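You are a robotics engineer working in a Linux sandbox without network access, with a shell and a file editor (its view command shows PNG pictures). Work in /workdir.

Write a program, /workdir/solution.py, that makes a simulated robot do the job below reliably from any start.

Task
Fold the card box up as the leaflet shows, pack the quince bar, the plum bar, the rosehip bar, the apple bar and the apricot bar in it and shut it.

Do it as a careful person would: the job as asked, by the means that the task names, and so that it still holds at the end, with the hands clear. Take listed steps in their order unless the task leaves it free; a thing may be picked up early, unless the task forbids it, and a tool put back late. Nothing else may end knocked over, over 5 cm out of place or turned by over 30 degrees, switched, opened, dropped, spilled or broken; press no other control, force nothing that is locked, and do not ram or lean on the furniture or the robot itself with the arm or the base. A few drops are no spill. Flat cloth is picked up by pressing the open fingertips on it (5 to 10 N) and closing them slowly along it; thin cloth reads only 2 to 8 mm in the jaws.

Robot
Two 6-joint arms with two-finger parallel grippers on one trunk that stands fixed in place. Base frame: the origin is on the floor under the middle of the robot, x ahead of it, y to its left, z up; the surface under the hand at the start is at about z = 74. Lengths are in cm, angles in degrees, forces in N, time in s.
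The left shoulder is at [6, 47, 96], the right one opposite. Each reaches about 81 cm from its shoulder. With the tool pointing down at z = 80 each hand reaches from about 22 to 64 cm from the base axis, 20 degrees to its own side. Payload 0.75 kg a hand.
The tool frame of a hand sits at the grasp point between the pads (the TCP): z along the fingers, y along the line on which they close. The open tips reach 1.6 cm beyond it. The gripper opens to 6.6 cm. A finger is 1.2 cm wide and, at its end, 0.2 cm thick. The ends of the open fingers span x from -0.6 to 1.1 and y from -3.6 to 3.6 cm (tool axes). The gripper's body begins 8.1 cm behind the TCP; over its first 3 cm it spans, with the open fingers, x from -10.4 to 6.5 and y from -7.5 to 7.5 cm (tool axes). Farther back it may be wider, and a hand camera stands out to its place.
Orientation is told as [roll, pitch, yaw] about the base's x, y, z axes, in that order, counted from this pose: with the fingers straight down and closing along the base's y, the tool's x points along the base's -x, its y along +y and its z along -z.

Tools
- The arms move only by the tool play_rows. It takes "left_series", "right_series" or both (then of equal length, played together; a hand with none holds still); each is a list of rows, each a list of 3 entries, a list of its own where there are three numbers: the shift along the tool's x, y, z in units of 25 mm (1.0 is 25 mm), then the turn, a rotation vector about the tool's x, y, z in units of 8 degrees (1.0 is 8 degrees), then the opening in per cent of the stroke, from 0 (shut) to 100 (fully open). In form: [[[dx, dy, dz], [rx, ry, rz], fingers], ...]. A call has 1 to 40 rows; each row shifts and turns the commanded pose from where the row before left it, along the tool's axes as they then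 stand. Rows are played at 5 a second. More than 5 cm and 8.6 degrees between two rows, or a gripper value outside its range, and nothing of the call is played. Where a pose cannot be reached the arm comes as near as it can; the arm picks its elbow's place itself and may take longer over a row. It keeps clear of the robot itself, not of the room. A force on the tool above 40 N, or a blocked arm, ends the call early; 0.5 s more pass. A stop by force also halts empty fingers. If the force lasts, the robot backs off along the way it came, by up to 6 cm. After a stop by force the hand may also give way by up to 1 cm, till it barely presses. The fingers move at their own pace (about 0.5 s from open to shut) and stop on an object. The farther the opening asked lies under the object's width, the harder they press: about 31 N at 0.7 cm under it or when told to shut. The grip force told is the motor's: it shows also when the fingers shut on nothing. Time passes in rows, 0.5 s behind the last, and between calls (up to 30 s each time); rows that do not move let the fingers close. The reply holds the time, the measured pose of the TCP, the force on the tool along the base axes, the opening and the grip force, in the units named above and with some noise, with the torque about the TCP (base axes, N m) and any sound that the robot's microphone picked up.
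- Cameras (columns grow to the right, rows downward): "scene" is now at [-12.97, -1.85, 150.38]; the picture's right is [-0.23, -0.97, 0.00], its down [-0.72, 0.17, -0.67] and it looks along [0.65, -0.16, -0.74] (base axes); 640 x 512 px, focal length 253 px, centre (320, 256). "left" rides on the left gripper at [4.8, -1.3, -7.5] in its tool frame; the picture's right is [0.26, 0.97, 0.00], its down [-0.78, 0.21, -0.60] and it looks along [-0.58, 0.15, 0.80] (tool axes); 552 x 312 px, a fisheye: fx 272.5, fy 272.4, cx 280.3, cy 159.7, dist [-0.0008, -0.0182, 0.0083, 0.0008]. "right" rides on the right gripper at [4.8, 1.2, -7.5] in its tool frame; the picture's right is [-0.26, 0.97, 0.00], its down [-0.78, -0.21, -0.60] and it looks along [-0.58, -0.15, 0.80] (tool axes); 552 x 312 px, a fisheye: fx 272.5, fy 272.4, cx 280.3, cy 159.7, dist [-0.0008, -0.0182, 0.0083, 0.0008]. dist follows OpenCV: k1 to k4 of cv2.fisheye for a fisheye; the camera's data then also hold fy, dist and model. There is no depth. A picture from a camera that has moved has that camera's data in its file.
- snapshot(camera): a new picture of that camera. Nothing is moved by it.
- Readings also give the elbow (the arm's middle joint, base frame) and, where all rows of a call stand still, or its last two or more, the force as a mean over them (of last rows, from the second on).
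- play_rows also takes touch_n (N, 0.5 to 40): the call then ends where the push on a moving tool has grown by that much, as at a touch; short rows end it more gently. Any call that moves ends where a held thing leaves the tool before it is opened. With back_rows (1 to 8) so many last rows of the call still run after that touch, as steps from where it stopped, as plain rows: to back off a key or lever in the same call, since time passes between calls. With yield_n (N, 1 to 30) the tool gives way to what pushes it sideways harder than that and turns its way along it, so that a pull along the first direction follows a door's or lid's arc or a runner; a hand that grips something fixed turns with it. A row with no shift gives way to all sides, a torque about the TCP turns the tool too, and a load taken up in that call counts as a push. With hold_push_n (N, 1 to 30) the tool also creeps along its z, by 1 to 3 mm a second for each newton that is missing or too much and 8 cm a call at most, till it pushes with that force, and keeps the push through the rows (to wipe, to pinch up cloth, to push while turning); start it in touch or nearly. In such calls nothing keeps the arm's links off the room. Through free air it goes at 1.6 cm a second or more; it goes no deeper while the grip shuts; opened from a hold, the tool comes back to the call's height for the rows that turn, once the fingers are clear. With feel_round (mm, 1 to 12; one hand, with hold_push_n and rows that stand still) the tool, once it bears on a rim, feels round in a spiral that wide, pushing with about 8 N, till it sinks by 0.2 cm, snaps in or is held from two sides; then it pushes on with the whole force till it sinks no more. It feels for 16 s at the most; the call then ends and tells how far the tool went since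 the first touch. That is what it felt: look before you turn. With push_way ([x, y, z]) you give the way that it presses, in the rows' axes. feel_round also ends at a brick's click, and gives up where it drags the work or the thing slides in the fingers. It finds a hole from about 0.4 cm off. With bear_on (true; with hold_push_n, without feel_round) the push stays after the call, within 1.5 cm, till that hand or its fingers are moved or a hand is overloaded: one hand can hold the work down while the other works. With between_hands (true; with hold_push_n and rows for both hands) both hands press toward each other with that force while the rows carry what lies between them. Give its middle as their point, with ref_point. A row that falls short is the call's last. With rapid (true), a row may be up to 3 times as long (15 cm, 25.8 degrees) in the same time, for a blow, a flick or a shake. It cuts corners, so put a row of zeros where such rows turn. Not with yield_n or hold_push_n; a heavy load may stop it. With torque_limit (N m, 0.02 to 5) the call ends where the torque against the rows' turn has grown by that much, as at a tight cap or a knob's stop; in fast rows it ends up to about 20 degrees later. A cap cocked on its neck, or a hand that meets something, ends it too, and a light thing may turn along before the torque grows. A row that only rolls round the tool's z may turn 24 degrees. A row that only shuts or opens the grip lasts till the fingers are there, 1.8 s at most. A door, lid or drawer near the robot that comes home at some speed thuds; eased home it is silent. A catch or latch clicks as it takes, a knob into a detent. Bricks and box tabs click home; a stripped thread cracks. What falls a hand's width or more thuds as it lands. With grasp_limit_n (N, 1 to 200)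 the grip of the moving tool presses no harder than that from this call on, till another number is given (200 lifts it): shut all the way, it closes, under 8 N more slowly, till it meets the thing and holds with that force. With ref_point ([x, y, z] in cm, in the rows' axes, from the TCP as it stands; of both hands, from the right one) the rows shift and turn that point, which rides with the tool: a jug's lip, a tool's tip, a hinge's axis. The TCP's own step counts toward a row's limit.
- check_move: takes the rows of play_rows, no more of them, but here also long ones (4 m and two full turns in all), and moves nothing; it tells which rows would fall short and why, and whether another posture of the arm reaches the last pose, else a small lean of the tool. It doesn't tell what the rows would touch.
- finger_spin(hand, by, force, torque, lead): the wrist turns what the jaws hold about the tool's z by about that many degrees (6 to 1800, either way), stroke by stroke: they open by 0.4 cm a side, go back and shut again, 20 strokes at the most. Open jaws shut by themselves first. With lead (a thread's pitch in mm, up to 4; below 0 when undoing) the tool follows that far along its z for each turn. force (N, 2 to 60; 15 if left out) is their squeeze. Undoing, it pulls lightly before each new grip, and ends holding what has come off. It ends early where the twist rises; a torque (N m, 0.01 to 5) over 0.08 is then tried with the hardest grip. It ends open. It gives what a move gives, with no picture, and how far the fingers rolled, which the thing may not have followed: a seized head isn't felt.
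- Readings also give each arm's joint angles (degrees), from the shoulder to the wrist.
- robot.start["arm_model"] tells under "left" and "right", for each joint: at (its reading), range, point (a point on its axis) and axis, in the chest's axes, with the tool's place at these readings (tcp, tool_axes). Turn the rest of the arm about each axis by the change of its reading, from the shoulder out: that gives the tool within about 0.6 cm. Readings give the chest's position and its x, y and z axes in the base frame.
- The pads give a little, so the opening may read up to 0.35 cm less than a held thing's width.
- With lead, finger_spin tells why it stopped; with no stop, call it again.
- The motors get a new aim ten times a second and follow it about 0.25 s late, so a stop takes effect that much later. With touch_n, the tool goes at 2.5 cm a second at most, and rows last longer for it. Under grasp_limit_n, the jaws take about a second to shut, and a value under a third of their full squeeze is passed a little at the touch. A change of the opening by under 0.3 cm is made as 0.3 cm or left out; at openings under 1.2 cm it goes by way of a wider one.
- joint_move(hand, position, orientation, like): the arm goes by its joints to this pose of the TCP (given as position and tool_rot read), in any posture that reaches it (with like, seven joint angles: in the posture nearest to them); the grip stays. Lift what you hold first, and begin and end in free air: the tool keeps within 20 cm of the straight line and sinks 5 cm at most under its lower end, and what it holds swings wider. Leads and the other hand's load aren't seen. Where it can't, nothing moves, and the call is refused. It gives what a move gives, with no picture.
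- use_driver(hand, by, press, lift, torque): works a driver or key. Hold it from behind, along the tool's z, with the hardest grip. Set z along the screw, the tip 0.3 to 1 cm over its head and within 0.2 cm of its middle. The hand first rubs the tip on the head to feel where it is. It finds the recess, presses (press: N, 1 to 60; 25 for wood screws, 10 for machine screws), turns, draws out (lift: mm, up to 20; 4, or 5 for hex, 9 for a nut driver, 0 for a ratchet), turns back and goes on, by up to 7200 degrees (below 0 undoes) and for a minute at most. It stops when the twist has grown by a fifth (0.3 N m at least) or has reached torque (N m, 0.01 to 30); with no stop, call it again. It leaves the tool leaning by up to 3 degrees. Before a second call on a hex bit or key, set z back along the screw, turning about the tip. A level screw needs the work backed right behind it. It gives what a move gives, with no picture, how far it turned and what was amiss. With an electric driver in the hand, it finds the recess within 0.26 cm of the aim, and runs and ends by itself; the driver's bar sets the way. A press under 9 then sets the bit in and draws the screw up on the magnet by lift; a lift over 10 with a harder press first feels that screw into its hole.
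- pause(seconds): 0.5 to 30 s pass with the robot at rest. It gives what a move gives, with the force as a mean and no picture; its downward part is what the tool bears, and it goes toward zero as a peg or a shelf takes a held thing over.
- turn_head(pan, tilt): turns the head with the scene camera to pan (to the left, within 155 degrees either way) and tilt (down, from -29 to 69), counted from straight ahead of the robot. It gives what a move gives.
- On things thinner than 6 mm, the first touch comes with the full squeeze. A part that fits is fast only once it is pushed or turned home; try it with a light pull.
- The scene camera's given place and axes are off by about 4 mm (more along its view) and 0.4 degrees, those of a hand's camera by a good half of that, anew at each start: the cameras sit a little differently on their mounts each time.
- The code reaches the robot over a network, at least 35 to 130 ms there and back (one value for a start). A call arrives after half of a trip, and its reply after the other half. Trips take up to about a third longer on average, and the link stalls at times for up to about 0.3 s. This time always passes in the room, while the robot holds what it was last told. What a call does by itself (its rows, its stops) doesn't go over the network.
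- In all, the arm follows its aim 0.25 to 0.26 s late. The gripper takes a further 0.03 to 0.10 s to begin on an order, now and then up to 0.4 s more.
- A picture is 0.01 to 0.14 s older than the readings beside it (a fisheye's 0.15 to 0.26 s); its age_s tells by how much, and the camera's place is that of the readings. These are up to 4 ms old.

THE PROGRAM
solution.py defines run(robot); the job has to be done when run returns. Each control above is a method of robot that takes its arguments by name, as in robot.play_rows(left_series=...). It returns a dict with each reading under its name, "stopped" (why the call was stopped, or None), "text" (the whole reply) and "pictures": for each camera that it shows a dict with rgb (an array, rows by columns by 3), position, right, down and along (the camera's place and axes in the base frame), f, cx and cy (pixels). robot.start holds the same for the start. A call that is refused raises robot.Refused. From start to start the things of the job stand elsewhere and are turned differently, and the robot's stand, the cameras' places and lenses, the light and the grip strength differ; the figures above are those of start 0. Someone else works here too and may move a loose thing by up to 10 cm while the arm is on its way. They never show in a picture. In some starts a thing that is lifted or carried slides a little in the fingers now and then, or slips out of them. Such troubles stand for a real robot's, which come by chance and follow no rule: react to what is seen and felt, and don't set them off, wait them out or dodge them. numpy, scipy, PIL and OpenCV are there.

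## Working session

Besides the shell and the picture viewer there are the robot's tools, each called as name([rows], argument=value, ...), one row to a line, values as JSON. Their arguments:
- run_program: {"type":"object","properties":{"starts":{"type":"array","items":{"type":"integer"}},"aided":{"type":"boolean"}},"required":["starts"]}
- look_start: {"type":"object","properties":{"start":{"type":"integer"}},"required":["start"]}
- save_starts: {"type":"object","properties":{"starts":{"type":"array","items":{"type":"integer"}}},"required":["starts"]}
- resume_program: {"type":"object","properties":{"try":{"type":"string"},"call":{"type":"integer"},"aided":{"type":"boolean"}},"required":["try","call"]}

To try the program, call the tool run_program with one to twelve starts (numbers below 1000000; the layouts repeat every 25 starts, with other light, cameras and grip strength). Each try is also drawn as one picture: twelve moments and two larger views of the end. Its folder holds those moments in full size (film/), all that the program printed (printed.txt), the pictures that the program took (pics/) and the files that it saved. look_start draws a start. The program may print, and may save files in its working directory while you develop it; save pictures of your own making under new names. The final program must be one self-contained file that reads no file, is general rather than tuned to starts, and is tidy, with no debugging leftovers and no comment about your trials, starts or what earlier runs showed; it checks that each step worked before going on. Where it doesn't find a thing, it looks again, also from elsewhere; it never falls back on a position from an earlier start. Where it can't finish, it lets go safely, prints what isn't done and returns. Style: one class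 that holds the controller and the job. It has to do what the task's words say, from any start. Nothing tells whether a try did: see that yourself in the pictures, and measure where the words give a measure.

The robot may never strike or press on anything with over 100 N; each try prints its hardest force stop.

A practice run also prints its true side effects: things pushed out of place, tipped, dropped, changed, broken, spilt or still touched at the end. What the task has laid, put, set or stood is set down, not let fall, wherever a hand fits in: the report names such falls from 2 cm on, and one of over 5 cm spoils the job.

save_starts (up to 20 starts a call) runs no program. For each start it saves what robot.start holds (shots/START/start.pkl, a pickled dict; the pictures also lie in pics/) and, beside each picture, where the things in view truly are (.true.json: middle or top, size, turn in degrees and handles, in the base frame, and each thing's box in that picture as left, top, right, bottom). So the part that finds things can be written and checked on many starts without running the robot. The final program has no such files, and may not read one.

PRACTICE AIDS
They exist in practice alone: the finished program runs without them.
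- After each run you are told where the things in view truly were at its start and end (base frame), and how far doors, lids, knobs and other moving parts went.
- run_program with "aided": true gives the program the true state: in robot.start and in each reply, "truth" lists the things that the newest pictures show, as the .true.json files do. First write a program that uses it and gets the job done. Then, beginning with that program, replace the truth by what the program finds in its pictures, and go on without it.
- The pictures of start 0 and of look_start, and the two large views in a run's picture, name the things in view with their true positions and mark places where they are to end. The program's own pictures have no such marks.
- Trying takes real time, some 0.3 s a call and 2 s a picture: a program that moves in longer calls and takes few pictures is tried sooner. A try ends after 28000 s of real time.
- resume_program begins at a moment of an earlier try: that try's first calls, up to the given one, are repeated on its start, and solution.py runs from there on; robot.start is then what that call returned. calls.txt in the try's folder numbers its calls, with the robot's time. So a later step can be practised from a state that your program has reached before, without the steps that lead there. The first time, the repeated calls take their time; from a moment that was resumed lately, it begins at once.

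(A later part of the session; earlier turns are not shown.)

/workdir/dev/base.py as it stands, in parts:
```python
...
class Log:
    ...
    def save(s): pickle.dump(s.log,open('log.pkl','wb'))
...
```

```bash
cd /workdir && sed -n 1110,1445p solution.py
```

```text
            it.angles["front wall"] = 13
            axes = turn(turn_of(straight @ R.T) * ease) @ R
            held = (p + R @ fingertip()) * (1 - ease) + tip * ease - axes @ fingertip()
            roll = it.axes @ box.axes.T
            return (it.origin + roll @ (held - box.origin) + 0.3 * ease * Z, roll @ axes), it

        def held(fold, reach=2.7, width=0.3):
            return pinch_pose(box, crease, out, fold, reach, -8, flip, width)

        def fork(fold, force):
            face, axes = box.axes @ (Z * cos(fold) - out * sin(fold)), held(136)[1]
            p, R = held(fold)
            return p + R @ fingertip(-flip, 0.3) - axes @ fingertip(-flip, 1.45), axes, 22, face * force

        self.pinch_upright(tipped, name, crease, out, -8, flip)
        self.shift_pinch(name, held)
        self.move(right=[held(fold) for fold in np.linspace(88, 136, 11)[1:]])
        self.grip("right", 22)
        self.move(0.3, right=[fork(139, 4), fork(154, 5)])
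        self.grip("right", 22, fork(154, 5)[3] - 2 * Z)
        self.wait(8)
        self.move(3, 7, right=[fork(136, 2)] + [held(fold, width=1.45) for fold in np.linspace(136, 84, 8)[1:]])
        self.grip("right", 40)
        self.shift("right", 6 * Z)
        end = name.split()[0]
        self.box.angles.update({name: 78, end + " front ear": -13, end + " back ear": -8})

    def fold(self, name, least, method, *details):
        """Fold a plate by one of these methods, and see that it stays folded by at least this much."""
        if not (self.retrying and self.see_fold(name) >= least):
            method(name, *details)
            self.rest("right")
            self.check(self.see_fold(name) >= least, f"the {name} did not stay folded")

    def fold_ear(self, name, place, flip):
        """The right hand pinches an ear from above and twists it in; a front ear is lifted over the wall top first."""
        self.place(*place)
        box, side, end = self.box, BOX[name].parent, np.sign(BOX[name].crease[1])
        out = np.cross(Z, BOX[side].axis)
        up, face = out * cos(87) + Z * sin(87), Z * cos(87) - out * sin(87)

        def held(it, fold, above=0):
            along = end * Y * cos(fold) + face * sin(fold)
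            R = it.axes @ tool_axes(-up, np.cross(along, up) * flip)
            return at(it, BOX[side].crease + end * 9.33 * Y + 2.2 * up + 3.7 * along + above * Z) - R @ fingertip(), R

        def lifted(part, fold):
            it, (p, R) = self.tipping((0, -9.66), X, 15)(part)[1], self.handle
            start = np.array(list(HANDLE_BENDS.values()))
            bends = start * (1 - part) + np.array([-5, 3, 5]) * part
            axes = turn(box.axes @ X * (15 * part + sum(bends - start))) @ R
            rise = at(it, 9.67 * Y + wall_chain(*bends[:2])) - at(box, 9.67 * Y + wall_chain(*start[:2]))
            tip = p + R @ fingertip() + rise
            return (tip - axes @ fingertip(), axes, 0, -6 * part * Z), (*held(it, fold), 0, 6 * part * Z)

        first, over = box.angles[name], max(30, box.angles[name])
        self.fly(right=(*held(box, first, 6), 55))
        self.move(1.5, right=[held(box, first)])
        self.grip("right", 0)
        self.check(self.width("right") > 0.1, f"the right hand did not get hold of the {name}")
        if end > 0:
            for parts, folds in ((np.linspace(0, 1, 9)[1:], [first] * 8), ([1] * 7, np.linspace(first, over, 8)[1:]),
                                 (np.interp(range(21), (4, 16), (1, 0)), np.linspace(over, 152, 22)[1:])):
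                left, right = zip(*map(lifted, parts, folds))
                self.move(3, 8, left=left, right=right)
        else:
            self.move(right=[held(box, fold) for fold in np.linspace(first, 152, 27)[1:]])
        self.check(self.width("right") > 0.1, f"the {name} slipped from the fingers")
        self.wait(7)
        self.move(3, 8, right=[held(box, fold) for fold in np.linspace(152, 88, 11)[1:]])
        self.grip("right", 22)
        self.shift("right", 6 * Z)
        self.box.angles.update({name: 88, side: 86})

    def raise_front_wall(self):
        """The left hand bends the front wall up till a fingertip fits under it, and lets go."""
        (p, R), start, way = self.handle, np.array(list(HANDLE_BENDS.values())), []
        for t in np.linspace(0, 1, 10)[1:]:
            bends = start * (1 - t) + np.array([70, 7, 7]) * t
            axes = turn(self.box.axes @ X * sum(bends - start)) @ R
            tip = p + R @ fingertip() + self.box.axes @ (wall_chain(*bends[:2]) - wall_chain(*start[:2]))
            way.append((tip - axes @ fingertip(), axes))
        self.move(left=way)
        self.wait(4)
        self.move(2, 8, left=way[-2:3:-1])
        self.grip("left", 30)
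        self.handle = None
        self.shift("left", -5.5 * self.aim("left")[1][:, 2])

    def fold_front_wall(self):
        """With the floor held down, the left hand ploughs the inner wall over the ears and clicks its tabs home."""
        curled = self.box.angles["front wall"] > 30
        if curled:
            self.see_box([dict(zip(HANDLE_BENDS, (front, 50, 40))) for front in range(40, 91, 10)])
        else:
            self.place(37, -8, -5)
            self.clicks = 0
        box, v = self.box, self.box.axes @ Y
        self.press("right", at(box, 0, -2.5, 0.3), tool_axes(v * sin(30) - Z * cos(30), box.axes @ X), 100, 20)

        def finger(y, z, lean, width, side=-1):
            R = tool_axes(-v * sin(lean) - Z * cos(lean), v * cos(lean) - Z * sin(lean))
            return at(box, 0, y, z) - R @ fingertip(side, width), R, width / STROKE * 100

        def rising(radius, a):
            lean = np.interp(a, (50, 85, 115), (45, 28, 15))
            return (*finger(9.67 + radius * cos(a), 0.15 + radius * sin(a), lean, 0), 1.3 * (Z * cos(a) - v * sin(a)))

        def ploughing(a):
            top, push = np.interp(a, (90, 120, 190, 230), (90, 105, 170, 180)), np.array([-sin(a), cos(a)])
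            y, z = ((9.67, 4.25) + 0.68 * np.array([cos(top), sin(top)]) + 2.5 * np.array([cos(a), sin(a)])
                    - push * np.interp(a, (90, 180, 270), (0.35, 0.2, 0.15)))
            lean = np.interp(a, (90, 180, 225), (28, 10, 6))
            width = np.interp(a, (90, 140, 180, 205, 225, 250, 270), (0, 3, 5, 4.2, 3.3, 2.1, 1.1))
            load = (v * push[0] * (a < 180) + Z * push[1]) * np.interp(a, (90, 115), (1.5, 4))
            return (*finger(y, z, lean, width), load)

        if curled:
            self.fly(left=finger(19.5, 9, 45, 0))
            self.move(left=[finger(19.5, 2, 45, 0)] + [rising(5.5, a) for a in range(15, 116, 5)] + [ploughing(180)])
        else:
            self.raise_front_wall()
            self.move(left=[finger(21, 6, 45, 0), finger(19.5, 2, 45, 0), rising(7.3, 15)])
            self.box.angles.update(zip(HANDLE_BENDS, (50, 50, 40)))
            self.move(left=[rising(np.interp(a, (50, 85), (7.2, 7)), a) for a in np.linspace(20, 85, 10)])
        for a in range(180 if curled else 90, 270, 30):
            self.move(left=[ploughing(b) for b in np.linspace(a, a + 30, 6)[1:]])
        self.grip("left", 40)
        self.move(0.5, left=[(*finger(9.85, 1.1, 0, 2.6, 1), -2 * Z)])
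        self.grip("left", 0, -3 * v)
        for lean in (9, -3) * 6:
            self.move(1, 3, left=[(*finger(9.85, 1.1, lean, 1.3, 1)[:2], 0, -3 * v)])
            if self.clicks >= 2 and lean < 0:
                break
        self.grip("left", 50)
        self.shift("left", 7 * Z)
        self.shift("right", 9 * Z)
        self.rest(*HANDS)
        self.check(self.clicks >= 2, "the front wall's tabs did not click home")
        self.box.angles.update(zip(HANDLE_BENDS, (89, 80, 99)))

    def fold_lid_part(self, name, place, tipping, lean, flip, most):
        """Fold a wing or the flap over to the angle most while the lid still lies on the table."""
        self.place(*place)
        box, out = self.box, np.cross(Z, BOX[name].axis)
        crease = BOX[name].crease - 23 * Y * abs(out[0])
        self.pinch_upright(self.tipping(tipping[0], BOX[name].axis, tipping[1]), name, crease, out, lean, flip)

        def held(fold, reach=2.0 if most > 125 else DEEP_PINCH):
            return pinch_pose(box, crease, out, fold, reach, lean, flip)

        if most > 125:
            self.shift_pinch(name, held)
        self.move(right=[held(fold) for fold in np.arange(most, 90, -5)[::-1]])
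        self.check(self.width("right") > 0.1, f"the {name} slipped from the fingers")
        self.wait(5)
        self.move(3, 7, right=[held(fold) for fold in np.linspace(most, SPRING_BACK * most + 5, 9)[1:]])
        self.grip("right", 30)
        self.shift("right", -4 * self.aim("right")[1][:, 2], 4 * Z)
        self.box.angles[name] = SPRING_BACK * most

    def flatten_flap(self, name):
        """One fingertip stands on the lid while the other draws the flap nearly flat, so that it stays upright."""
        self.place(36, -4, 10)
        box, v = self.box, self.box.axes @ Y

        def clamp(lean, width, above=0, force=14):
            R = pinch_pose(box, BOX[name].crease, -Y, 90 + lean, 1, 0, 1)[1]
            load = -force * (Z - v * 0.15 * (width < 6))
            return at(box, 0, -28, 0.3 + above) - R @ fingertip(1, width), R, width / STROKE * 100, load

        self.fly(right=clamp(15, 6.4, 6)[:3])
        self.move(1, right=[clamp(15, 6.4, 1, 0), clamp(15, 6.4, 0, 0), clamp(15, 6.4)])
        for lean, width in ((22, 5), (25, 3.7), (20, 2.8), (10, 2.2)):
            self.move(0.3, 2, right=[clamp(lean, width)])
        self.wait(6)
        self.move(0.6, right=[clamp(22, 5), clamp(15, 6.4), clamp(15, 6.4, 6, 0)])
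        self.box.angles[name] = 102

    def on_lid(self, angles, u, along, depth):
        """A point this far along the lid from its crease and this deep inside it, and the lid's inner normal."""
        R, t = frames(bent(self.box, angles))["lid"]
        return R @ (u, -13.74 - along, depth) + t, R @ Z

    def raise_lid(self):
        """The right hand's lower finger goes under the lid and swings it up about the back wall's crease."""
        if self.retrying and self.see_lid() >= 35:
            return self.let_go("left")
        self.place(34.5, -0.5, -5)
        v = self.box.axes @ Y

        def finger(point, elevation):
            R = tool_axes(v * cos(elevation) - Z * sin(elevation), Z)
            return point - R @ fingertip(-1, STROKE), R, 100

        def under(back, lid, along, elevation):
            return finger(self.on_lid({"back wall": back, "lid": lid}, 0, along, -0.3)[0], elevation)

        self.fly(right=finger(at(self.box, 0, -38, 12), 25))
        self.move(left=[self.tipping((0, 9.82), X, -10)(1)[0]], right=[finger(at(self.box, 0, -37, 3.5), 25)])
        self.move(right=[finger(at(self.box, 0, -28.5, 3.5), 25)])
        self.move(1, left=[self.handle], right=[under(18, 5, 14.8, 25)])
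        self.move(right=[under(back, 10, np.interp(back, (18, 90), (14.8, 16)), np.interp(back, (30, 90), (25, 45)))
                         for back in np.linspace(18, 90, 17)[1:]] + [under(90, 25, 16, 45)])
        self.wait(6)
        self.move(right=[under(80, 20, 16, 40), under(65, 15, 16, 33), under(48, 10, 16, 25)])
        away = -self.aim("right")[1][:, 2]
        self.shift("right", 7 * away - Z, 2 * away + 7 * Z)
        self.let_go("left")
        self.rest("right")
        self.box.angles.update(lid_angles(48))
        self.check(self.see_lid() >= 35, "the lid did not stay up")

    def lid_grip(self, opened, u, force=0):
        """The open right hand with one finger behind the lid and the other at u, beside the far wing."""
        roll, elevation = np.interp(opened, (40, 90), (3, 21)), np.interp(opened, (75, 125, 180), (19, 42, 60))
        (tip, face), (across, v, _) = self.on_lid(lid_angles(opened), u, 14, STROKE * sin(roll)), self.box.axes.T
        closing = across * cos(roll) + face * sin(roll)
        z = v * cos(elevation) - Z * sin(elevation)
        R = tool_axes(z - closing * (z @ closing), -closing)
        return tip - R @ fingertip(-1, STROKE), R, 100, -force * across

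    def tuck_wings(self):
        """Push the lid over, squeeze its sprung wings between both hands and lead them into the box."""
        self.place(35, -7, -10)
        right = self.lid_grip

        def left(opened, u, force=0):
            across, v, _ = self.box.axes.T
            R = tool_axes(0.57 * across - 0.15 * v - 0.8 * Z, v)
            return self.on_lid(lid_angles(opened), -u - 0.15, 14, 2.35)[0] - R @ fingertip(), R, 0, force * across

        (p, R, *_), (across, v, _) = right(40, 11.5), self.box.axes.T
        self.fly(right=(p - 7 * R[:, 2] + 2 * across, R, 100))
        self.move(right=[right(opened, 11.5) for opened in np.linspace(40, 119, 15)])
        self.grip("left", 60)
        self.shift("left", 3.3 * Z + v, 0.7 * Z + 6 * v)
        self.handle = None
        self.box.angles.update(lid_angles(119))
        self.see_box()
        p, R, *_ = left(119, 14)
        self.fly(left=(p + 9 * v, R, 0))
        self.move(left=[left(119, 14), left(119, 11.3)], right=[right(119, 11.3)])
        for u, force in ((9.9, 0), (9.7, 2), (9.4, 4), (9, 6), (8.5, 8)):
            self.move(0.25, left=[left(119, u, force)] * 2, right=[right(119, u, force)] * 2)
        box = self.box
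        self.see_box()
        squeezed, self.box = norm(self.box.origin - box.origin) < 0.9, box
        way, out = np.linspace(119, 156, 13) if squeezed else [119], 11.5 if squeezed else 13.5
        self.move(left=[left(opened, 8.5, 8) for opened in way], right=[right(opened, 8.5, 8) for opened in way])
        self.move(0.4, left=[left(way[-1], u) for u in (9, out)], right=[right(way[-1], u) for u in (9, out)])
        self.shift("left", 8 * Z)
        self.rest("left")
        self.check(squeezed, "the box slid away from the fingers")

    def shut_lid(self):
        """With its wings tucked in, the lid is pressed down; their friction holds it."""
        if self.retrying and self.see_lid() >= 150:
            self.fly(right=self.lid_grip(130, 11.5)[:3])
        else:
            self.tuck_wings()
        self.move(right=[self.lid_grip(opened, 11.5) for opened in np.linspace(156, 180, 9)[1:]])
        self.grip("right", 100, -5 * Z)
        self.wait(8)
        self.shift("right", 12 * Z)
        self.rest("right")
        self.box.angles.update(lid_angles(180))
        self.check(self.see_lid() >= 175, "the lid did not stay shut")

    # ------------------------------------------------------------------ the whole job

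    def let_go(self, hand):
        """A hand sets down a bar that it still has, opens, draws back and rests."""
        if self.width(hand) > 3.5 and self.arms[hand].grip == 0 and self.reply[hand + "_finger_force"] > 2:
            p, R = self.aim(hand)
            with suppress(RuntimeError):
                self.play({hand: self.trace(hand, [(p + Z * (TABLE + 2 - p[2]), R)], 0.5, 5)}, touch_n=5)
        self.grip(hand, min(100, max(self.arms[hand].grip, (self.width(hand) + 2) / STROKE * 100)))
        p, R = self.aim(hand)
        with suppress(RuntimeError):
            self.shift(hand, -5 * R[:, 2], 5 * Z)
        self.handle = None if hand == "left" else self.handle
        self.rest(hand)

    def recover(self, keep_box):
        """After a trouble the hands draw back; the left may keep its hold on the box, which it lays down."""
        for hand in HANDS[::-1]:
            for _ in range(3):
                with suppress(RuntimeError, self.robot.Refused):
                    if hand == "left" and self.handle:
                        self.move(left=[self.handle])
                    holding = hand == "left" and self.handle and self.width(hand) > 0.1
                    if not (self.resting(hand) or holding and keep_box):
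                        self.let_go(hand)
                    break

    def steps(self):
        fold, side, ear, part = self.fold, self.fold_side, self.fold_ear, self.fold_lid_part
        return [
            ("look at the blank", self.calibrate),
            ("clear the work area", self.clear_work_area),
            ("fold the near side", lambda: fold("near side", 68, side, (39.5, -17, -4), -1)),
            ("fold the far side", lambda: fold("far side", 68, side, (36, -19, -15), 1)),
            ("fold the far front ear", lambda: fold("far front ear", 75, ear, (35, -21.5, -10), 1)),
            ("fold the far back ear", lambda: fold("far back ear", 75, ear, (35, -21.5, -10), 1)),
            ("fold the near front ear", lambda: fold("near front ear", 75, ear, (41.5, -17, 0), -1)),
            ("fold the near back ear", lambda: fold("near back ear", 75, ear, (41.5, -17, 0), -1)),
            ("lock the front wall", self.fold_front_wall),
            ("fold the near wing", lambda: fold("near wing", 68, part, (36, -4, 10), ((11.9, 0), 20), -10, -1, 127)),
            ("fold the flap", lambda: fold("flap", 65, part, (36, -4, 10), ((0, 9.82), 10), 0, 1, 138)),
            ("crease the flap", lambda: fold("flap", 95, self.flatten_flap)),
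            ("fold the far wing", lambda: fold("far wing", 61, part, (40, -4, -18), ((-10.3, 0), 20), -10, 1, 115)),
            ("raise the lid", self.raise_lid),
            ("pack the bars", self.pack),
            ("shut the box", self.shut_lid),
        ]

    def run(self):
        steps = self.steps()
        for done, (text, step) in enumerate(steps):
            for tried in range(TRIES):
                self.retrying = tried > 0
                try:
                    step()
                    break
                except (RuntimeError, ValueError, self.robot.Refused) as trouble:
                    print(f"Trouble with the step '{text}': {trouble}.")
                    self.recover(keep_box=tried < TRIES - 1)
            else:
                print("Not done: " + ", ".join(text for text, _ in steps[done:]) + ".")
                return
        print("The box is folded, packed and shut.")


def run(robot):
    BoxJob(robot).run()
```

```bash
cd /workdir && ls runs/082_start314/pics | wc -l && ls runs/082_start314/pics | tail -90 | grep png | tr '\n' ' ' && sed -n 375,540p runs/082_start314/calls.txt | cut -c1-170
```

```text
210
358_scene.png 377_scene.png 380_right.png 383_scene.png 393_scene.png 396_right.png 399_scene.png 401_scene.png 413_scene.png 416_right.png 419_scene.png 432_scene.png 433_scene.png 434_scene.png 437_left.png 446_scene.png 447_scene.png 450_left.png 460_scene.png 461_scene.png 464_left.png 473_scene.png 474_scene.png 477_left.png 486_scene.png 487_scene.png 490_left.png 499_scene.png 500_scene.png 503_left.png 512_scene.png 513_scene.png 514_scene.png 519_scene.png 524_scene.png 532_scene.png 543_scene.png 544_scene.png 551_scene.png 552_scene.png 559_scene.png 560_scene.png 567_scene.png 568_scene.png 575_scene.png 375 724.4 s play_rows
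376 725.5 s pause
377 725.6 s snapshot
378 727.8 s play_rows
379 730.3 s play_rows
380 730.4 s snapshot
381 733.9 s play_rows
382 735.4 s play_rows
383 737.0 s play_rows
384 738.4 s play_rows
385 743.0 s play_rows
386 749.5 s pause
387 752.3 s play_rows
388 754.7 s play_rows
389 756.0 s play_rows
390 757.8 s play_rows
391 760.7 s play_rows
392 763.5 s play_rows
393 763.5 s snapshot
394 768.0 s snapshot
395 768.6 s snapshot
396 772.8 s play_rows
397 774.0 s pause
398 774.0 s snapshot
399 775.9 s play_rows
400 778.4 s play_rows
401 779.4 s play_rows
402 786.2 s play_rows
403 790.4 s play_rows
404 791.1 s play_rows
405 792.5 s play_rows
406 796.3 s play_rows
407 796.3 s snapshot
408 796.8 s snapshot
409 800.9 s play_rows
410 802.1 s pause
411 802.1 s snapshot
412 804.0 s play_rows
413 806.9 s play_rows
414 807.9 s play_rows
415 810.7 s play_rows
416 811.4 s play_rows
417 812.4 s play_rows
418 814.1 s play_rows
419 817.9 s play_rows
420 818.7 s joint_move
421 818.8 s snapshot
422 819.3 s snapshot
423 823.5 s play_rows
424 824.6 s pause
425 824.7 s snapshot
426 826.5 s play_rows
427 829.4 s play_rows
428 830.4 s play_rows
429 837.0 s play_rows
430 841.8 s play_rows
431 843.0 s play_rows
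432 844.4 s play_rows
433 848.4 s play_rows
434 848.5 s snapshot
435 849.0 s snapshot
436 852.9 s play_rows
437 854.1 s pause
438 854.1 s snapshot
439 856.0 s play_rows
440 858.4 s play_rows
441 859.3 s play_rows
442 860.3 s play_rows
443 863.9 s play_rows
444 865.1 s play_rows
445 866.5 s play_rows
446 870.3 s play_rows
447 870.3 s snapshot
448 870.8 s snapshot
449 874.8 s play_rows
450 875.9 s pause
451 876.0 s snapshot
452 877.8 s play_rows
453 880.0 s play_rows
454 880.9 s play_rows
455 887.8 s play_rows
456 892.3 s play_rows
457 893.6 s play_rows
458 895.0 s play_rows
459 898.8 s play_rows
460 898.8 s snapshot
461 899.4 s snapshot
462 903.1 s play_rows
463 904.3 s pause
464 904.3 s snapshot
465 906.3 s play_rows
466 908.8 s play_rows
467 909.7 s play_rows
468 911.5 s play_rows
469 916.1 s play_rows
470 917.3 s play_rows
471 918.7 s play_rows
472 922.6 s play_rows
473 922.6 s snapshot
474 923.2 s snapshot
475 923.4 s snapshot
476 927.0 s play_rows
477 928.2 s play_rows
478 929.1 s play_rows
479 931.1 s play_rows
480 931.2 s snapshot
481 936.2 s play_rows
482 940.6 s play_rows
483 941.6 s play_rows
484 943.4 s play_rows
485 943.4 s snapshot
486 945.9 s play_rows
487 947.9 s play_rows
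488 949.8 s play_rows
489 950.8 s play_rows
490 952.0 s play_rows
491 953.1 s play_rows
492 954.3 s play_rows
493 954.4 s snapshot
494 958.2 s play_rows
495 960.6 s play_rows
496 962.0 s play_rows
497 965.4 s play_rows
498 967.5 s play_rows
499 968.3 s play_rows
500 976.9 s pause
501 978.6 s play_rows
502 982.0 s play_rows
503 982.8 s joint_move
504 982.8 s snapshot
505 987.2 s snapshot
506 995.5 s play_rows
507 998.2 s play_rows
508 999.0 s play_rows
509 1007.5 s pause
510 1009.3 s play_rows
511 1012.7 s play_rows
512 1012.8 s snapshot
513 1017.2 s snapshot
514 1025.5 s play_rows
515 1028.3 s play_rows
516 1029.1 s play_rows
517 1037.6 s pause
518 1039.5 s play_rows
519 1043.1 s play_rows
520 1043.1 s snapshot
521 1047.6 s snapshot
522 1056.0 s play_rows
523 1058.8 s play_rows
524 1059.6 s play_rows
525 1068.1 s pause
526 1069.9 s play_rows
527 1073.5 s play_rows
528 1073.5 s snapshot
529 1078.2 s snapshot
530 1086.5 s play_rows
531 1089.3 s play_rows
532 1090.1 s play_rows
533 1098.6 s pause
534 1100.4 s play_rows
535 1104.0 s play_rows
536 1104.0 s snapshot
```

View /workdir/runs/082_start314/film.png

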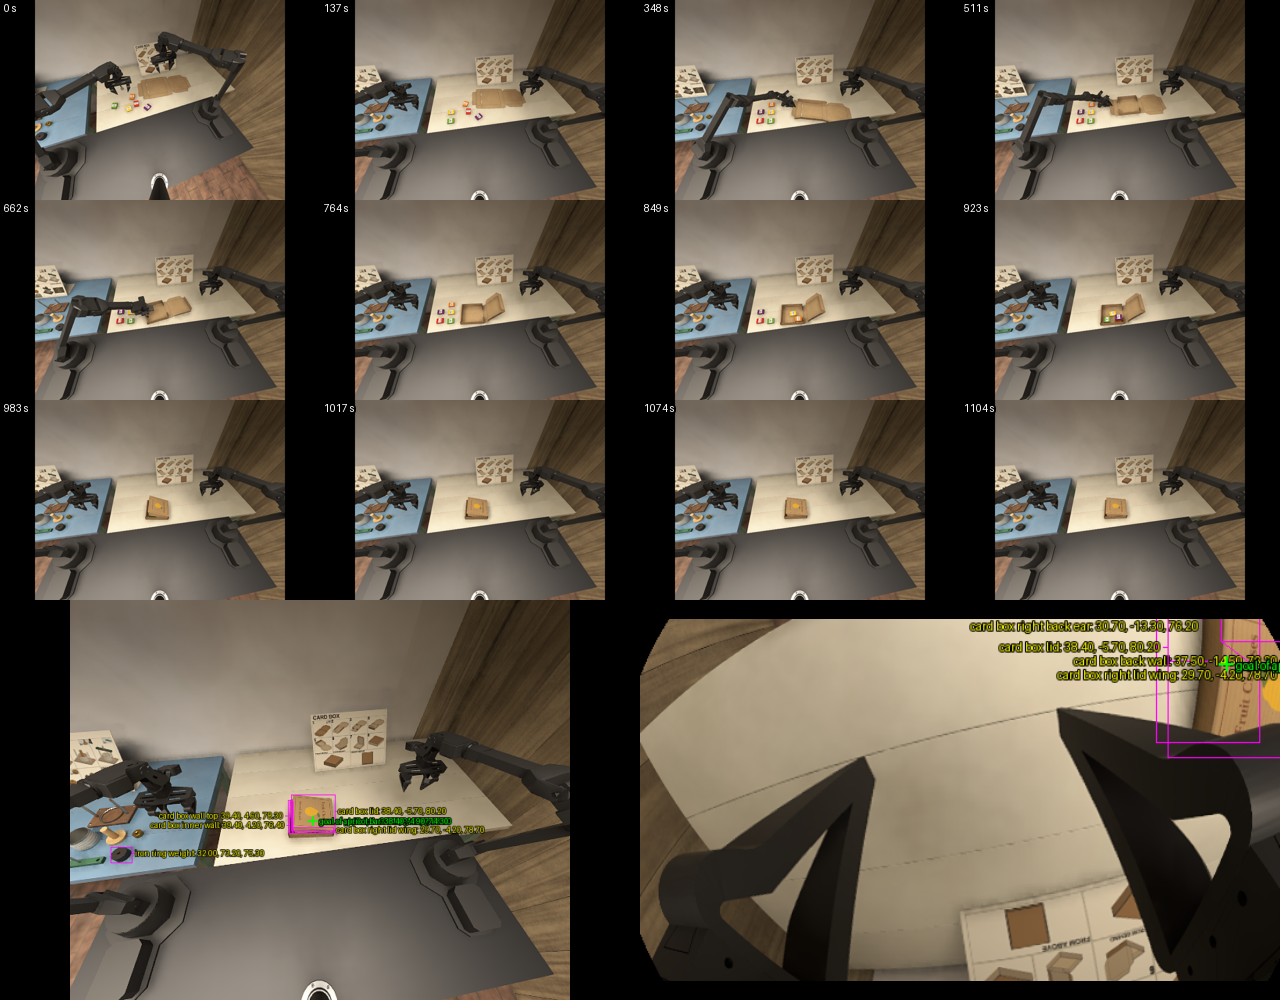

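```bash
cd /workdir && cat > /tmp/m.py <<'E'
from PIL import Image, ImageDraw
import sys
d='runs/082_start314/pics/'
names=['434','447','461','474','487','500','513','514']
W=Image.new('RGB',(4*460,2*360))
for i,n in enumerate(names):
    im=Image.open(d+n+'_scene.png').crop((190,235,380,335+48)).resize((460,360),Image.LANCZOS)
    ImageDraw.Draw(im).text((4,4),n,fill=(255,0,0))
    W.paste(im,((i%4)*460,(i//4)*360))
W.save('/tmp/m.png')
E
python3 /tmp/m.py; cat dev/v1.py | head -80; ls dev
```

```text
exec(open('/workdir/dev/v0.py').read())
class Run:
    def __init__(s,name):
        s.d=sorted(glob.glob(f'/workdir/runs/{name}*'))[0]; P=pickle.load(open(s.d+'/log.pkl','rb')); s.L,s.off,s.P=P['log'],P['off'],P
        s.states={k:(n,pickle.loads(b)) for k,(n,b) in P['states'].items()}; st=s.states[max(k for k in s.states if k<100)][1]; s.arms,s.se=st['arms'],st['scene_errors']
        S=[(i+s.off,e[1]['camera']) for i,e in enumerate(s.L) if e[0]=='snapshot']; fs=sorted((f for f in glob.glob(s.d+'/pics/*.png') if '/000_' not in f),key=lambda f:int(f.split('/')[-1].split('_')[0]))[-len(S):]
        s.snaps={i:(h,f) for (i,h),f in zip(S,fs)}
    def reading(s,i): return reading(s.L,i-s.off)
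    def q(s,i,h): a=s.arms[h]; a.name=h; return readq(a,s.reading(i))
    def pose(s,i,h): return true_pose(s.arms[h],s.q(i,h))
    def view(s,i):
        h,f=s.snaps[i]; c=load(f)
        if h=='scene': return c,make_view(c,c['position']+s.se[:3],turn(s.se[3:])@camera_axes(c))
        return c,make_view(c,*camera_pose(s.arms[h],s.q(i,h),s.arms[h].errors))
    def truth(s,i):
        t={}
        for e in s.L[:i-s.off+1]: t.update({x['name']:x for x in e[2].get('truth') or []})
        return t
    def box(s,i):
        b=true_box({x['name']:x for x in s.L[i-s.off][2].get('truth') or []}) or true_box(s.truth(i)); b.angles=true_box(s.truth(i)).angles; return b
    def bar(s,i,name): x=s.truth(i)[name+' bar']; return thing(BAR,np.r_[x['centre'][:2],x['centre'][2]-.9],turn(Z*x['yaw']))
aid.py
ang.py
b1.py
b2.py
b3.py
base.py
build.py
cal.json
calib_cache.py
core.py
dry.py
dry2.py
e1.py
e2.py
e3.py
e4.py
e5.py
e6.py
e7.py
e8.py
e9.py
f1.py
f2.py
f3.py
f4.py
f5.py
f6.py
f7.py
f8.py
fit0.pkl
fit0.py
fitk.py
g1.py
g2.py
g3.py
g4.py
h1.py
half.npy
harness.py
kin0.py
lag.py
lg.sh
lib0.py
lib1.py
lid1.py
mk.py
model.py
mosaic.py
ops.py
ops2.py
ops3.py
ops4.py
ops5.py
ops6.py
pl.py
pl2.py
plan.py
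pr.sh
rect.py
refine.py
reg.py
reg2.py
sheet.py
side.py
sub.py
v0.py
v1.py
```

View /tmp/m.png

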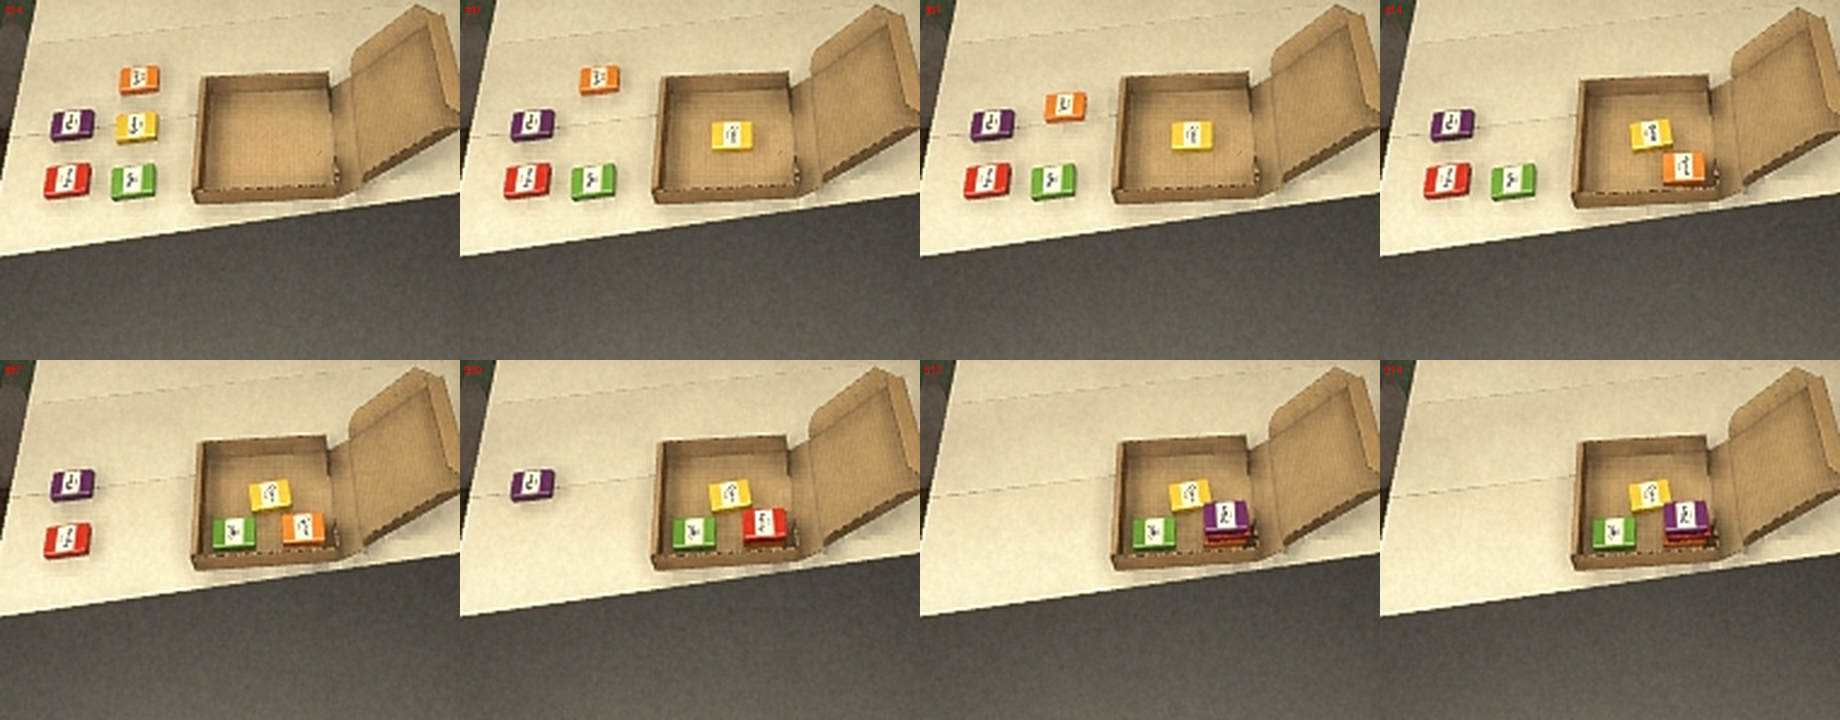

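```bash
cd /workdir && python3 dev/build.py dev && cat dev/build.py && cat dev/harness.py && cat dev/lg.sh && grep -n -i "finger" dev/model.py dev/plan.py dev/pl.py dev/pl2.py dev/dry2.py | head -30
```

```text
"""build.py final | dev [last=N] [from=RUN:STEP] [v=1]"""
import sys,glob,pickle,base64
o=dict(a.split('=') for a in sys.argv[2:]); s=''.join(open(f).read() for f in sorted(glob.glob('/workdir/src/*.py')))
if sys.argv[1]=='dev':
    off,state,first=0,None,0
    if 'from' in o:
        run,first=o['from'].split(':'); first=int(first); d=sorted(glob.glob(f'/workdir/runs/{run}*'))[0]; off,state=pickle.load(open(d+'/log.pkl','rb'))['states'][first]; state=base64.b64encode(state).decode(); print('resume',d.split('/')[-1],off)
    first=int(o.get('first',first))
    s+=open('/workdir/dev/harness.py').read()+f"\nOFF={off}\nFIRST={first}\nLAST={o.get('last',99)}\nFAULT=[{o.get('fault','')}]\nSKIP=[{o.get('skip','')}]\nVERBOSE={o.get('v',0)}\nSTATE={state!r}\n"
open('/workdir/solution.py','w').write(s)

# ---- dev harness
import os,sys,pickle,base64,time
np.set_printoptions(precision=2,suppress=True,linewidth=200)
NAME={'right side':'near side','left side':'far side','right front ear':'near front ear','left front ear':'far front ear','right back ear':'near back ear','left back ear':'far back ear','front wall':'front wall','wall top':'wall top','inner wall':'inner wall','back wall':'back wall','lid':'lid','right lid wing':'near wing','left lid wing':'far wing','lid flap':'flap'}
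SHORT=dict(zip(NAME.values(),'R L RF LF RB LB F T I B Lid RW LW Fl'.split()))
def true_box(t):
    K={'card box left side':((9.15,0,.15),-Y),'card box right side':((-9.15,0,.15),Y),'card box front wall':((0,9.67,.15),X),'card box back wall':((0,-9.66,.15),-X)}
    a=[];b=[];da=[];db=[]
    if 'card box' in t: a.append((0,0,.15)); b.append(t['card box']['centre'])
    for k,(p,ax) in K.items():
        if k in t: a.append(p); b.append(t[k]['pivot']); da.append(ax*10); db.append(np.array(t[k]['axis'])*10)
    if len(a)<3: return None
    a=np.array(a);b=np.array(b); B=Rotation.align_vectors(np.vstack([b-b.mean(0),db]),np.vstack([a-a.mean(0),da]))[0].as_matrix(); O=b.mean(0)-B@a.mean(0); O[2]=max(O[2]+.02,74)
    return thing(BOX,O,B)
class Log:
    def __init__(s,robot):
        s._r=robot; s.start=robot.start; s.Refused=robot.Refused; s.log=[('start',{}, {k:v for k,v in robot.start.items() if k!='pictures'})]; s.job=None
    def __getattr__(s,name):
        f=getattr(s._r,name)
        def g(**kw):
            r=f(**kw); s.log.append((name,kw,{k:v for k,v in r.items() if k!='pictures'})); s.job.after(name,kw,r); return r
        return g
KEEP=('arms','scene_errors','box','handle','bars','packed','clicks','gauge','A','TB')
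class Dev(BoxJob):
    def __init__(s,robot):
        super().__init__(robot); robot.job=s; s.A={}; s.TB=None; s.gauge=None; s.states={}; s.out=open('all.txt','w'); s.seen=[]; s.folds=[]; s.track=[]; s.bars_true={}; s.worst=np.zeros(3)
    def make_arm(s,h): return None if STATE else super().make_arm(h)
    def n(s): return len(s.robot.log)-1+OFF
    def where(s):
        f=sys._getframe(1); o=[]
        while f:
            if f.f_code.co_name not in('run','g','after','play','move','fly','grip','shift','wait','look','look_round','<lambda>','wrapped','where','note') and f.f_code.co_filename==s.where.__code__.co_filename: o.append('%s:%d'%(f.f_code.co_name,f.f_lineno))
            f=f.f_back
        return '<'.join(o[:2])
    def angles(s): return ' '.join('%s=%.0f'%(SHORT[k],s.A[k]) for k in SHORT if abs(s.A.get(k,0))>2)
    def note(s,*a): print('   ',*a,file=s.out,flush=True)
    def after(s,name,kw,r):
        t={x['name']:x for x in r.get('truth') or []}
        for k,v in NAME.items():
            if 'card box '+k in t: s.A[v]=t['card box '+k]['now']
        s.TB=true_box(t) or s.TB; s.bars_true.update({k[:-4]:x for k,x in t.items() if k.endswith(' bar')}); o=''
        if name=='snapshot': print(s.n(),s.where(),'snap',kw['camera'],file=s.out); return
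        old,s.reply=s.reply,r
        for h in HANDS:
            if h+'_series' in kw or kw.get('hand')==h:
                p,R=s.pose(h); pa,Ra=s.aim(h); a=s.arms[h]; s.track.append((s.n(),h,s.where(),a.q,a.way,a.load,s.read_joints(h))); o+=' %s e%s F%s w%.1f/%.0f'%(h[0],np.round(p-pa,1),np.round(r[h+'_ft_force']).astype(int),s.width(h),r[h+'_finger_force'])
        s.reply=old
        ex=[l for l in r['text'].split('\n') if l and not l.startswith(('left_','chest','head','right_','clock','stops so far')) and 'joints allow' not in l]
        print(s.n(),s.where(),o,*(('box',np.round(s.TB.origin-74*Z,1),np.round(turn_of(s.TB.axes)).astype(int)) if s.TB else ()),s.angles(),*ex,file=s.out,flush=True)
    def off(s,it):
        D,t=s.gauge; return np.r_[s.TB.axes.T@(D@it.origin+t-s.TB.origin),turn_of(s.TB.axes.T@D@it.axes)]
    def see_fold(s,n):
        a=super().see_fold(n); s.note('fold',n,'seen %.0f true %.0f'%(a,s.A.get(n,0))); s.folds.append('%s%.0f/%.0f'%(SHORT[n],a,s.A.get(n,0))); return a
    def see_box(s,*a):
        v=super().see_box(*a); s.seen.append((s.n(),'box',pickle.dumps((s.box.origin,s.box.axes,s.box.angles,s.scene_errors))))
        if s.TB:
            if s.gauge is None: D=turn(Z*heading(s.TB.axes@s.box.axes.T)); s.gauge=D,(s.TB.origin-D@s.box.origin)*(1,1,0)
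            d=s.off(s.box)[[0,1,5]]; s.note('seen off',d); s.worst=np.maximum(s.worst,abs(d))
        return v
    def see_tipped(s,e):
        it=super().see_tipped(e)
        if s.TB: s.note('tipped: expected off',s.off(e),'seen off',s.off(it),len(it.matched))
        return it
    def play(s,*a,**k):
        if FAULT and s.n()>=FAULT[0]: FAULT.pop(0); raise RuntimeError('injected')
        return super().play(*a,**k)
    def check(s,good,trouble):
        if not good: s.note('CHECK',trouble); print(s.n(),end=' ')
        super().check(good,trouble)
    def steps(s):
        def wrap(k,text,f):
            def wrapped():
                s.states[k+100*s.retrying]=(s.n(),pickle.dumps({a:getattr(s,a) for a in KEEP if hasattr(s,a)}))
                print('==',k,text,file=s.out); f()
                if k==0: s.note({h:a.errors for h,a in s.arms.items()},s.scene_errors)
                if VERBOSE: print(k,text,s.n(),s.angles())
            return text,wrapped
        return [wrap(k,*x) for k,x in enumerate(super().steps()) if k not in SKIP][FIRST:LAST]
def run(robot):
    robot=Log(robot); j=(DryJob if 'DryJob' in globals() else Dev)(robot); t0=time.time()
    if STATE:
        vars(j).update(pickle.loads(base64.b64decode(STATE))); j.box.shape=BOX; j.packed=list(j.packed.values()) if isinstance(j.packed,dict) else j.packed; [vars(a).setdefault('effort',1.) for a in j.arms.values()]
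    try: j.run()
    finally:
        print('end',j.n(),j.angles(),'|',*j.folds,'worst sight',j.worst,'%.0fs'%(time.time()-t0)); pickle.dump(dict(off=OFF,log=robot.log,states=j.states,seen=j.seen,track=j.track),open('log.pkl','wb'))
#!/bin/bash
# lg.sh RUN FROMSTEP [TOSTEP] [drop-regex of angles]
f=$(ls -d /workdir/runs/$1*|head -1)/all.txt
awk -v a="== $2 " -v b="== ${3:-99} " 'index($0,a)==1{p=1} index($0,b)==1{p=0} p' $f | grep -v " snap " | sed -E -e 's/<<lambda>:[0-9]*//; s/box \[/[/; s/<[a-z_]*:[0-9]*//' -e "s/ (${4:-XX})=-?[0-9]+//g" -e 's/  */ /g; s/\[ /[/g' | cut -c1-190
dev/pl.py:10:    def f(s): return s.c.last[s.h+'_finger_force']
dev/pl2.py:28:    T=tool_axes(R@(-out*cos(beta)+tan*sin(beta)),R@Z*flip); return R@(np.array([*pt,.15])+tan*along+out*r)+t-T@fingertip(0,0),T
dev/dry2.py:71:        super().set_down(h,p,R,*a); s.true[s.name]=thing(BAR,np.r_[(p+R@fingertip())[:2],74+.3*(len(a[0])>1)],turn(Z*(np.degrees(np.arctan2(R[1,1],R[0,1]))-180-90*round(s.way[0]/90)))); s.story[-1]+='>%d,%d'%tuple(s.true[s.name].origin[:2])
```

run_program(starts=[314,318], aided=true)

```text
start 314: the program ran to its end; ended at 974 s after 494 calls; force stops 0; side effects: none; picture: runs/083_start314/film.png
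truly, at the start (base frame, cm): card box middle [51.1, -21.3, 74.1], turned 173.0 degrees; quince bar middle [34.6, 9.0, 74.9], turned -85.0 degrees; card box inside top [51.1, -21.4, 74.3], turned 173.0 degrees; plum bar middle [30.3, -6.6, 74.9], turned 31.0 degrees; rosehip bar middle [37.1, 1.9, 74.9], turned -95.0 degrees; apple bar middle [41.2, 20.5, 74.9], turned 74.0 degrees; apricot bar middle [46.0, 4.0, 74.9], turned 70.0 degrees; card box right front ear middle [41.4, -8.1, 74.1], turned to 0.0 degrees (shut 90.0, open 0.0); card box inner wall middle [53.1, -4.9, 74.1], turned to 0.0 degrees (shut 90.0, open 0.0); card box right side middle [40.0, -19.9, 74.1], turned to 0.0 degrees (shut 90.0, open 0.0); card box wall top middle [52.8, -7.2, 74.1], turned to 0.0 degrees (shut 90.0, open 0.0); card box right back ear middle [38.6, -31.5, 74.1], turned to 0.0 degrees (shut 90.0, open 0.0); card box front wall middle [52.5, -9.6, 74.1], turned to -0.0 degrees (shut 90.0, open 0.0); card box back wall middle [49.7, -32.9, 74.1], turned to -0.0 degrees (shut 90.0, open 0.0); card box right lid wing middle [38.2, -43.1, 74.1], turned to 0.0 degrees (shut 90.0, open 0.0); card box lid middle [48.4, -44.0, 74.1], turned to 0.0 degrees (shut 90.0, open 0.0)
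truly, at the end (base frame, cm): card box inside top [35.4, -7.9, 74.3], turned 172.0 degrees; plum bar middle [40.4, -4.1, 75.2], turned 173.0 degrees; card box back wall middle [34.1, -17.3, 76.2], turned to 90.4 degrees (shut 90.0, open 0.0); card box lid middle [35.4, -8.2, 77.9], turned to 91.8 degrees (shut 90.0, open 0.0); card box wall top middle [36.7, 1.6, 78.3], turned to 79.7 degrees (shut 90.0, open 0.0); card box right lid wing middle [26.7, -6.8, 76.3], turned to 87.3 degrees (shut 90.0, open 0.0); card box left side middle [44.5, -8.9, 76.2], turned to 89.2 degrees (shut 90.0, open 0.0); iron ring weight middle [32.0, 73.2, 75.3], turned -90.0 degrees; card box right side middle [26.3, -6.5, 76.2], turned to 89.2 degrees (shut 90.0, open 0.0); card box inner wall middle [36.6, 1.2, 76.4], turned to 99.1 degrees (shut 90.0, open 0.0)
truly, parts that move: card box right front ear turns from 90 (shut) to 0 (open) degrees: 0 at the start, -24.7 to 152.6 on the way, 89.5 at the end; card box inner wall turns from 90 (shut) to 0 (open) degrees: 0 at the start, 0 to 108.3 on the way, 99.1 at the end; card box right side turns from 90 (shut) to 0 (open) degrees: 0 at the start, 0 to 146.5 on the way, 89.2 at the end; card box wall top turns from 90 (shut) to 0 (open) degrees: 0 at the start, 0 to 96.5 on the way, 79.7 at the end; card box right back ear turns from 90 (shut) to 0 (open) degrees: 0 at the start, -25 to 152.3 on the way, 89.8 at the end; card box front wall turns from 90 (shut) to 0 (open) degrees: -0 at the start, -15.5 to 90.9 on the way, 89.4 at the end; card box back wall turns from 90 (shut) to 0 (open) degrees: -0 at the start, -1.1 to 90.6 on the way, 90.4 at the end; card box right lid wing turns from 90 (shut) to 0 (open) degrees: 0 at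 the start, 0 to 126.4 on the way, 87.3 at the end
The box is folded, packed and shut.
end 494 R=89 L=89 RF=90 LF=90 RB=90 LB=90 F=89 T=80 I=99 B=90 Lid=92 RW=87 LW=87 Fl=100 | R80/80 L79/78 LF88/88 LB88/88 RF88/89 RB88/88 RW74/74 Fl82/80 Fl103/100 LW65/67 worst sight [0.18 0.31 0.39] 1241s

start 318: the program ran to its end; ended at 981 s after 486 calls; force stops 0; side effects: none; picture: runs/083_start318/film.png
truly, at the start (base frame, cm): card box middle [38.7, -26.9, 74.1], turned 152.0 degrees; quince bar middle [31.6, 13.6, 74.9], turned -121.0 degrees; card box inside top [38.6, -27.1, 74.3], turned 152.0 degrees; plum bar middle [43.0, 19.7, 74.9], turned -18.0 degrees; rosehip bar middle [33.9, -3.6, 74.9], turned 101.0 degrees; apple bar middle [41.7, 7.8, 74.9], turned 43.0 degrees; apricot bar middle [53.3, 1.7, 74.9], turned -10.0 degrees; card box left side middle [48.6, -32.2, 74.1], turned to 0.0 degrees (shut 90.0, open 0.0); card box left back ear middle [43.1, -42.4, 74.1], turned to 0.0 degrees (shut 90.0, open 0.0); card box left front ear middle [54.1, -21.6, 74.1], turned to 0.0 degrees (shut 90.0, open 0.0); card box back wall middle [33.2, -37.3, 74.1], turned to -0.0 degrees (shut 90.0, open 0.0); card box front wall middle [44.2, -16.5, 74.1], turned to -0.0 degrees (shut 90.0, open 0.0); card box wall top middle [45.3, -14.4, 74.1], turned to 0.0 degrees (shut 90.0, open 0.0); leaflet middle [69.1, -37.0, 87.3], turned -91.0 degrees; card box inner wall middle [46.4, -12.4, 74.1], turned to 0.0 degrees (shut 90.0, open 0.0); card box right side middle [28.8, -21.7, 74.1], turned to 0.0 degrees (shut 90.0, open 0.0)
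truly, at the end (base frame, cm): card box inside top [35.2, -7.5, 74.3], turned 173.0 degrees; rosehip bar middle [40.3, -3.4, 75.2], turned 174.0 degrees; card box back wall middle [34.1, -16.9, 76.2], turned to 90.1 degrees (shut 90.0, open 0.0); card box lid middle [35.2, -7.8, 77.9], turned to 92.1 degrees (shut 90.0, open 0.0); leaflet middle [69.1, -37.0, 87.3], turned -91.0 degrees; card box wall top middle [36.4, 1.9, 78.3], turned to 81.3 degrees (shut 90.0, open 0.0); card box right lid wing middle [26.5, -6.6, 76.3], turned to 87.3 degrees (shut 90.0, open 0.0); iron ring weight middle [32.0, 73.2, 75.3], turned -90.0 degrees; card box left side middle [44.4, -8.4, 76.2], turned to 89.2 degrees (shut 90.0, open 0.0); card box front wall middle [36.4, 2.3, 76.2], turned to 89.3 degrees (shut 90.0, open 0.0); card box right side middle [26.1, -6.3, 76.2], turned to 89.2 degrees (shut 90.0, open 0.0); card box inner wall middle [36.3, 1.6, 76.3], turned to 97.6 degrees (shut 90.0, open 0.0)
truly, parts that move: card box left side turns from 90 (shut) to 0 (open) degrees: 0 at the start, 0 to 145.2 on the way, 89.2 at the end; card box left back ear turns from 90 (shut) to 0 (open) degrees: 0 at the start, -21.5 to 151.9 on the way, 89.6 at the end; card box left front ear turns from 90 (shut) to 0 (open) degrees: 0 at the start, -21.1 to 150.9 on the way, 89.5 at the end; card box back wall turns from 90 (shut) to 0 (open) degrees: -0 at the start, -0.9 to 90.6 on the way, 90.1 at the end; card box front wall turns from 90 (shut) to 0 (open) degrees: -0 at the start, -17.8 to 90.9 on the way, 89.3 at the end; card box wall top turns from 90 (shut) to 0 (open) degrees: 0 at the start, 0 to 97.3 on the way, 81.3 at the end; card box inner wall turns from 90 (shut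) to 0 (open) degrees: 0 at the start, 0 to 109.3 on the way, 97.6 at the end; card box right side turns from 90 (shut) to 0 (open) degrees: 0 at the start, 0 to 143.4 on the way, 89.2 at the end
The box is folded, packed and shut.
end 486 R=89 L=89 RF=90 LF=90 RB=90 LB=90 F=89 T=81 I=98 B=90 Lid=92 RW=87 LW=87 Fl=100 | R69/68 L81/80 LF88/87 LB88/88 RF88/88 RB88/88 RW73/73 Fl82/80 Fl102/100 LW65/66 worst sight [0.23 0.17 0.6 ] 1288s
```

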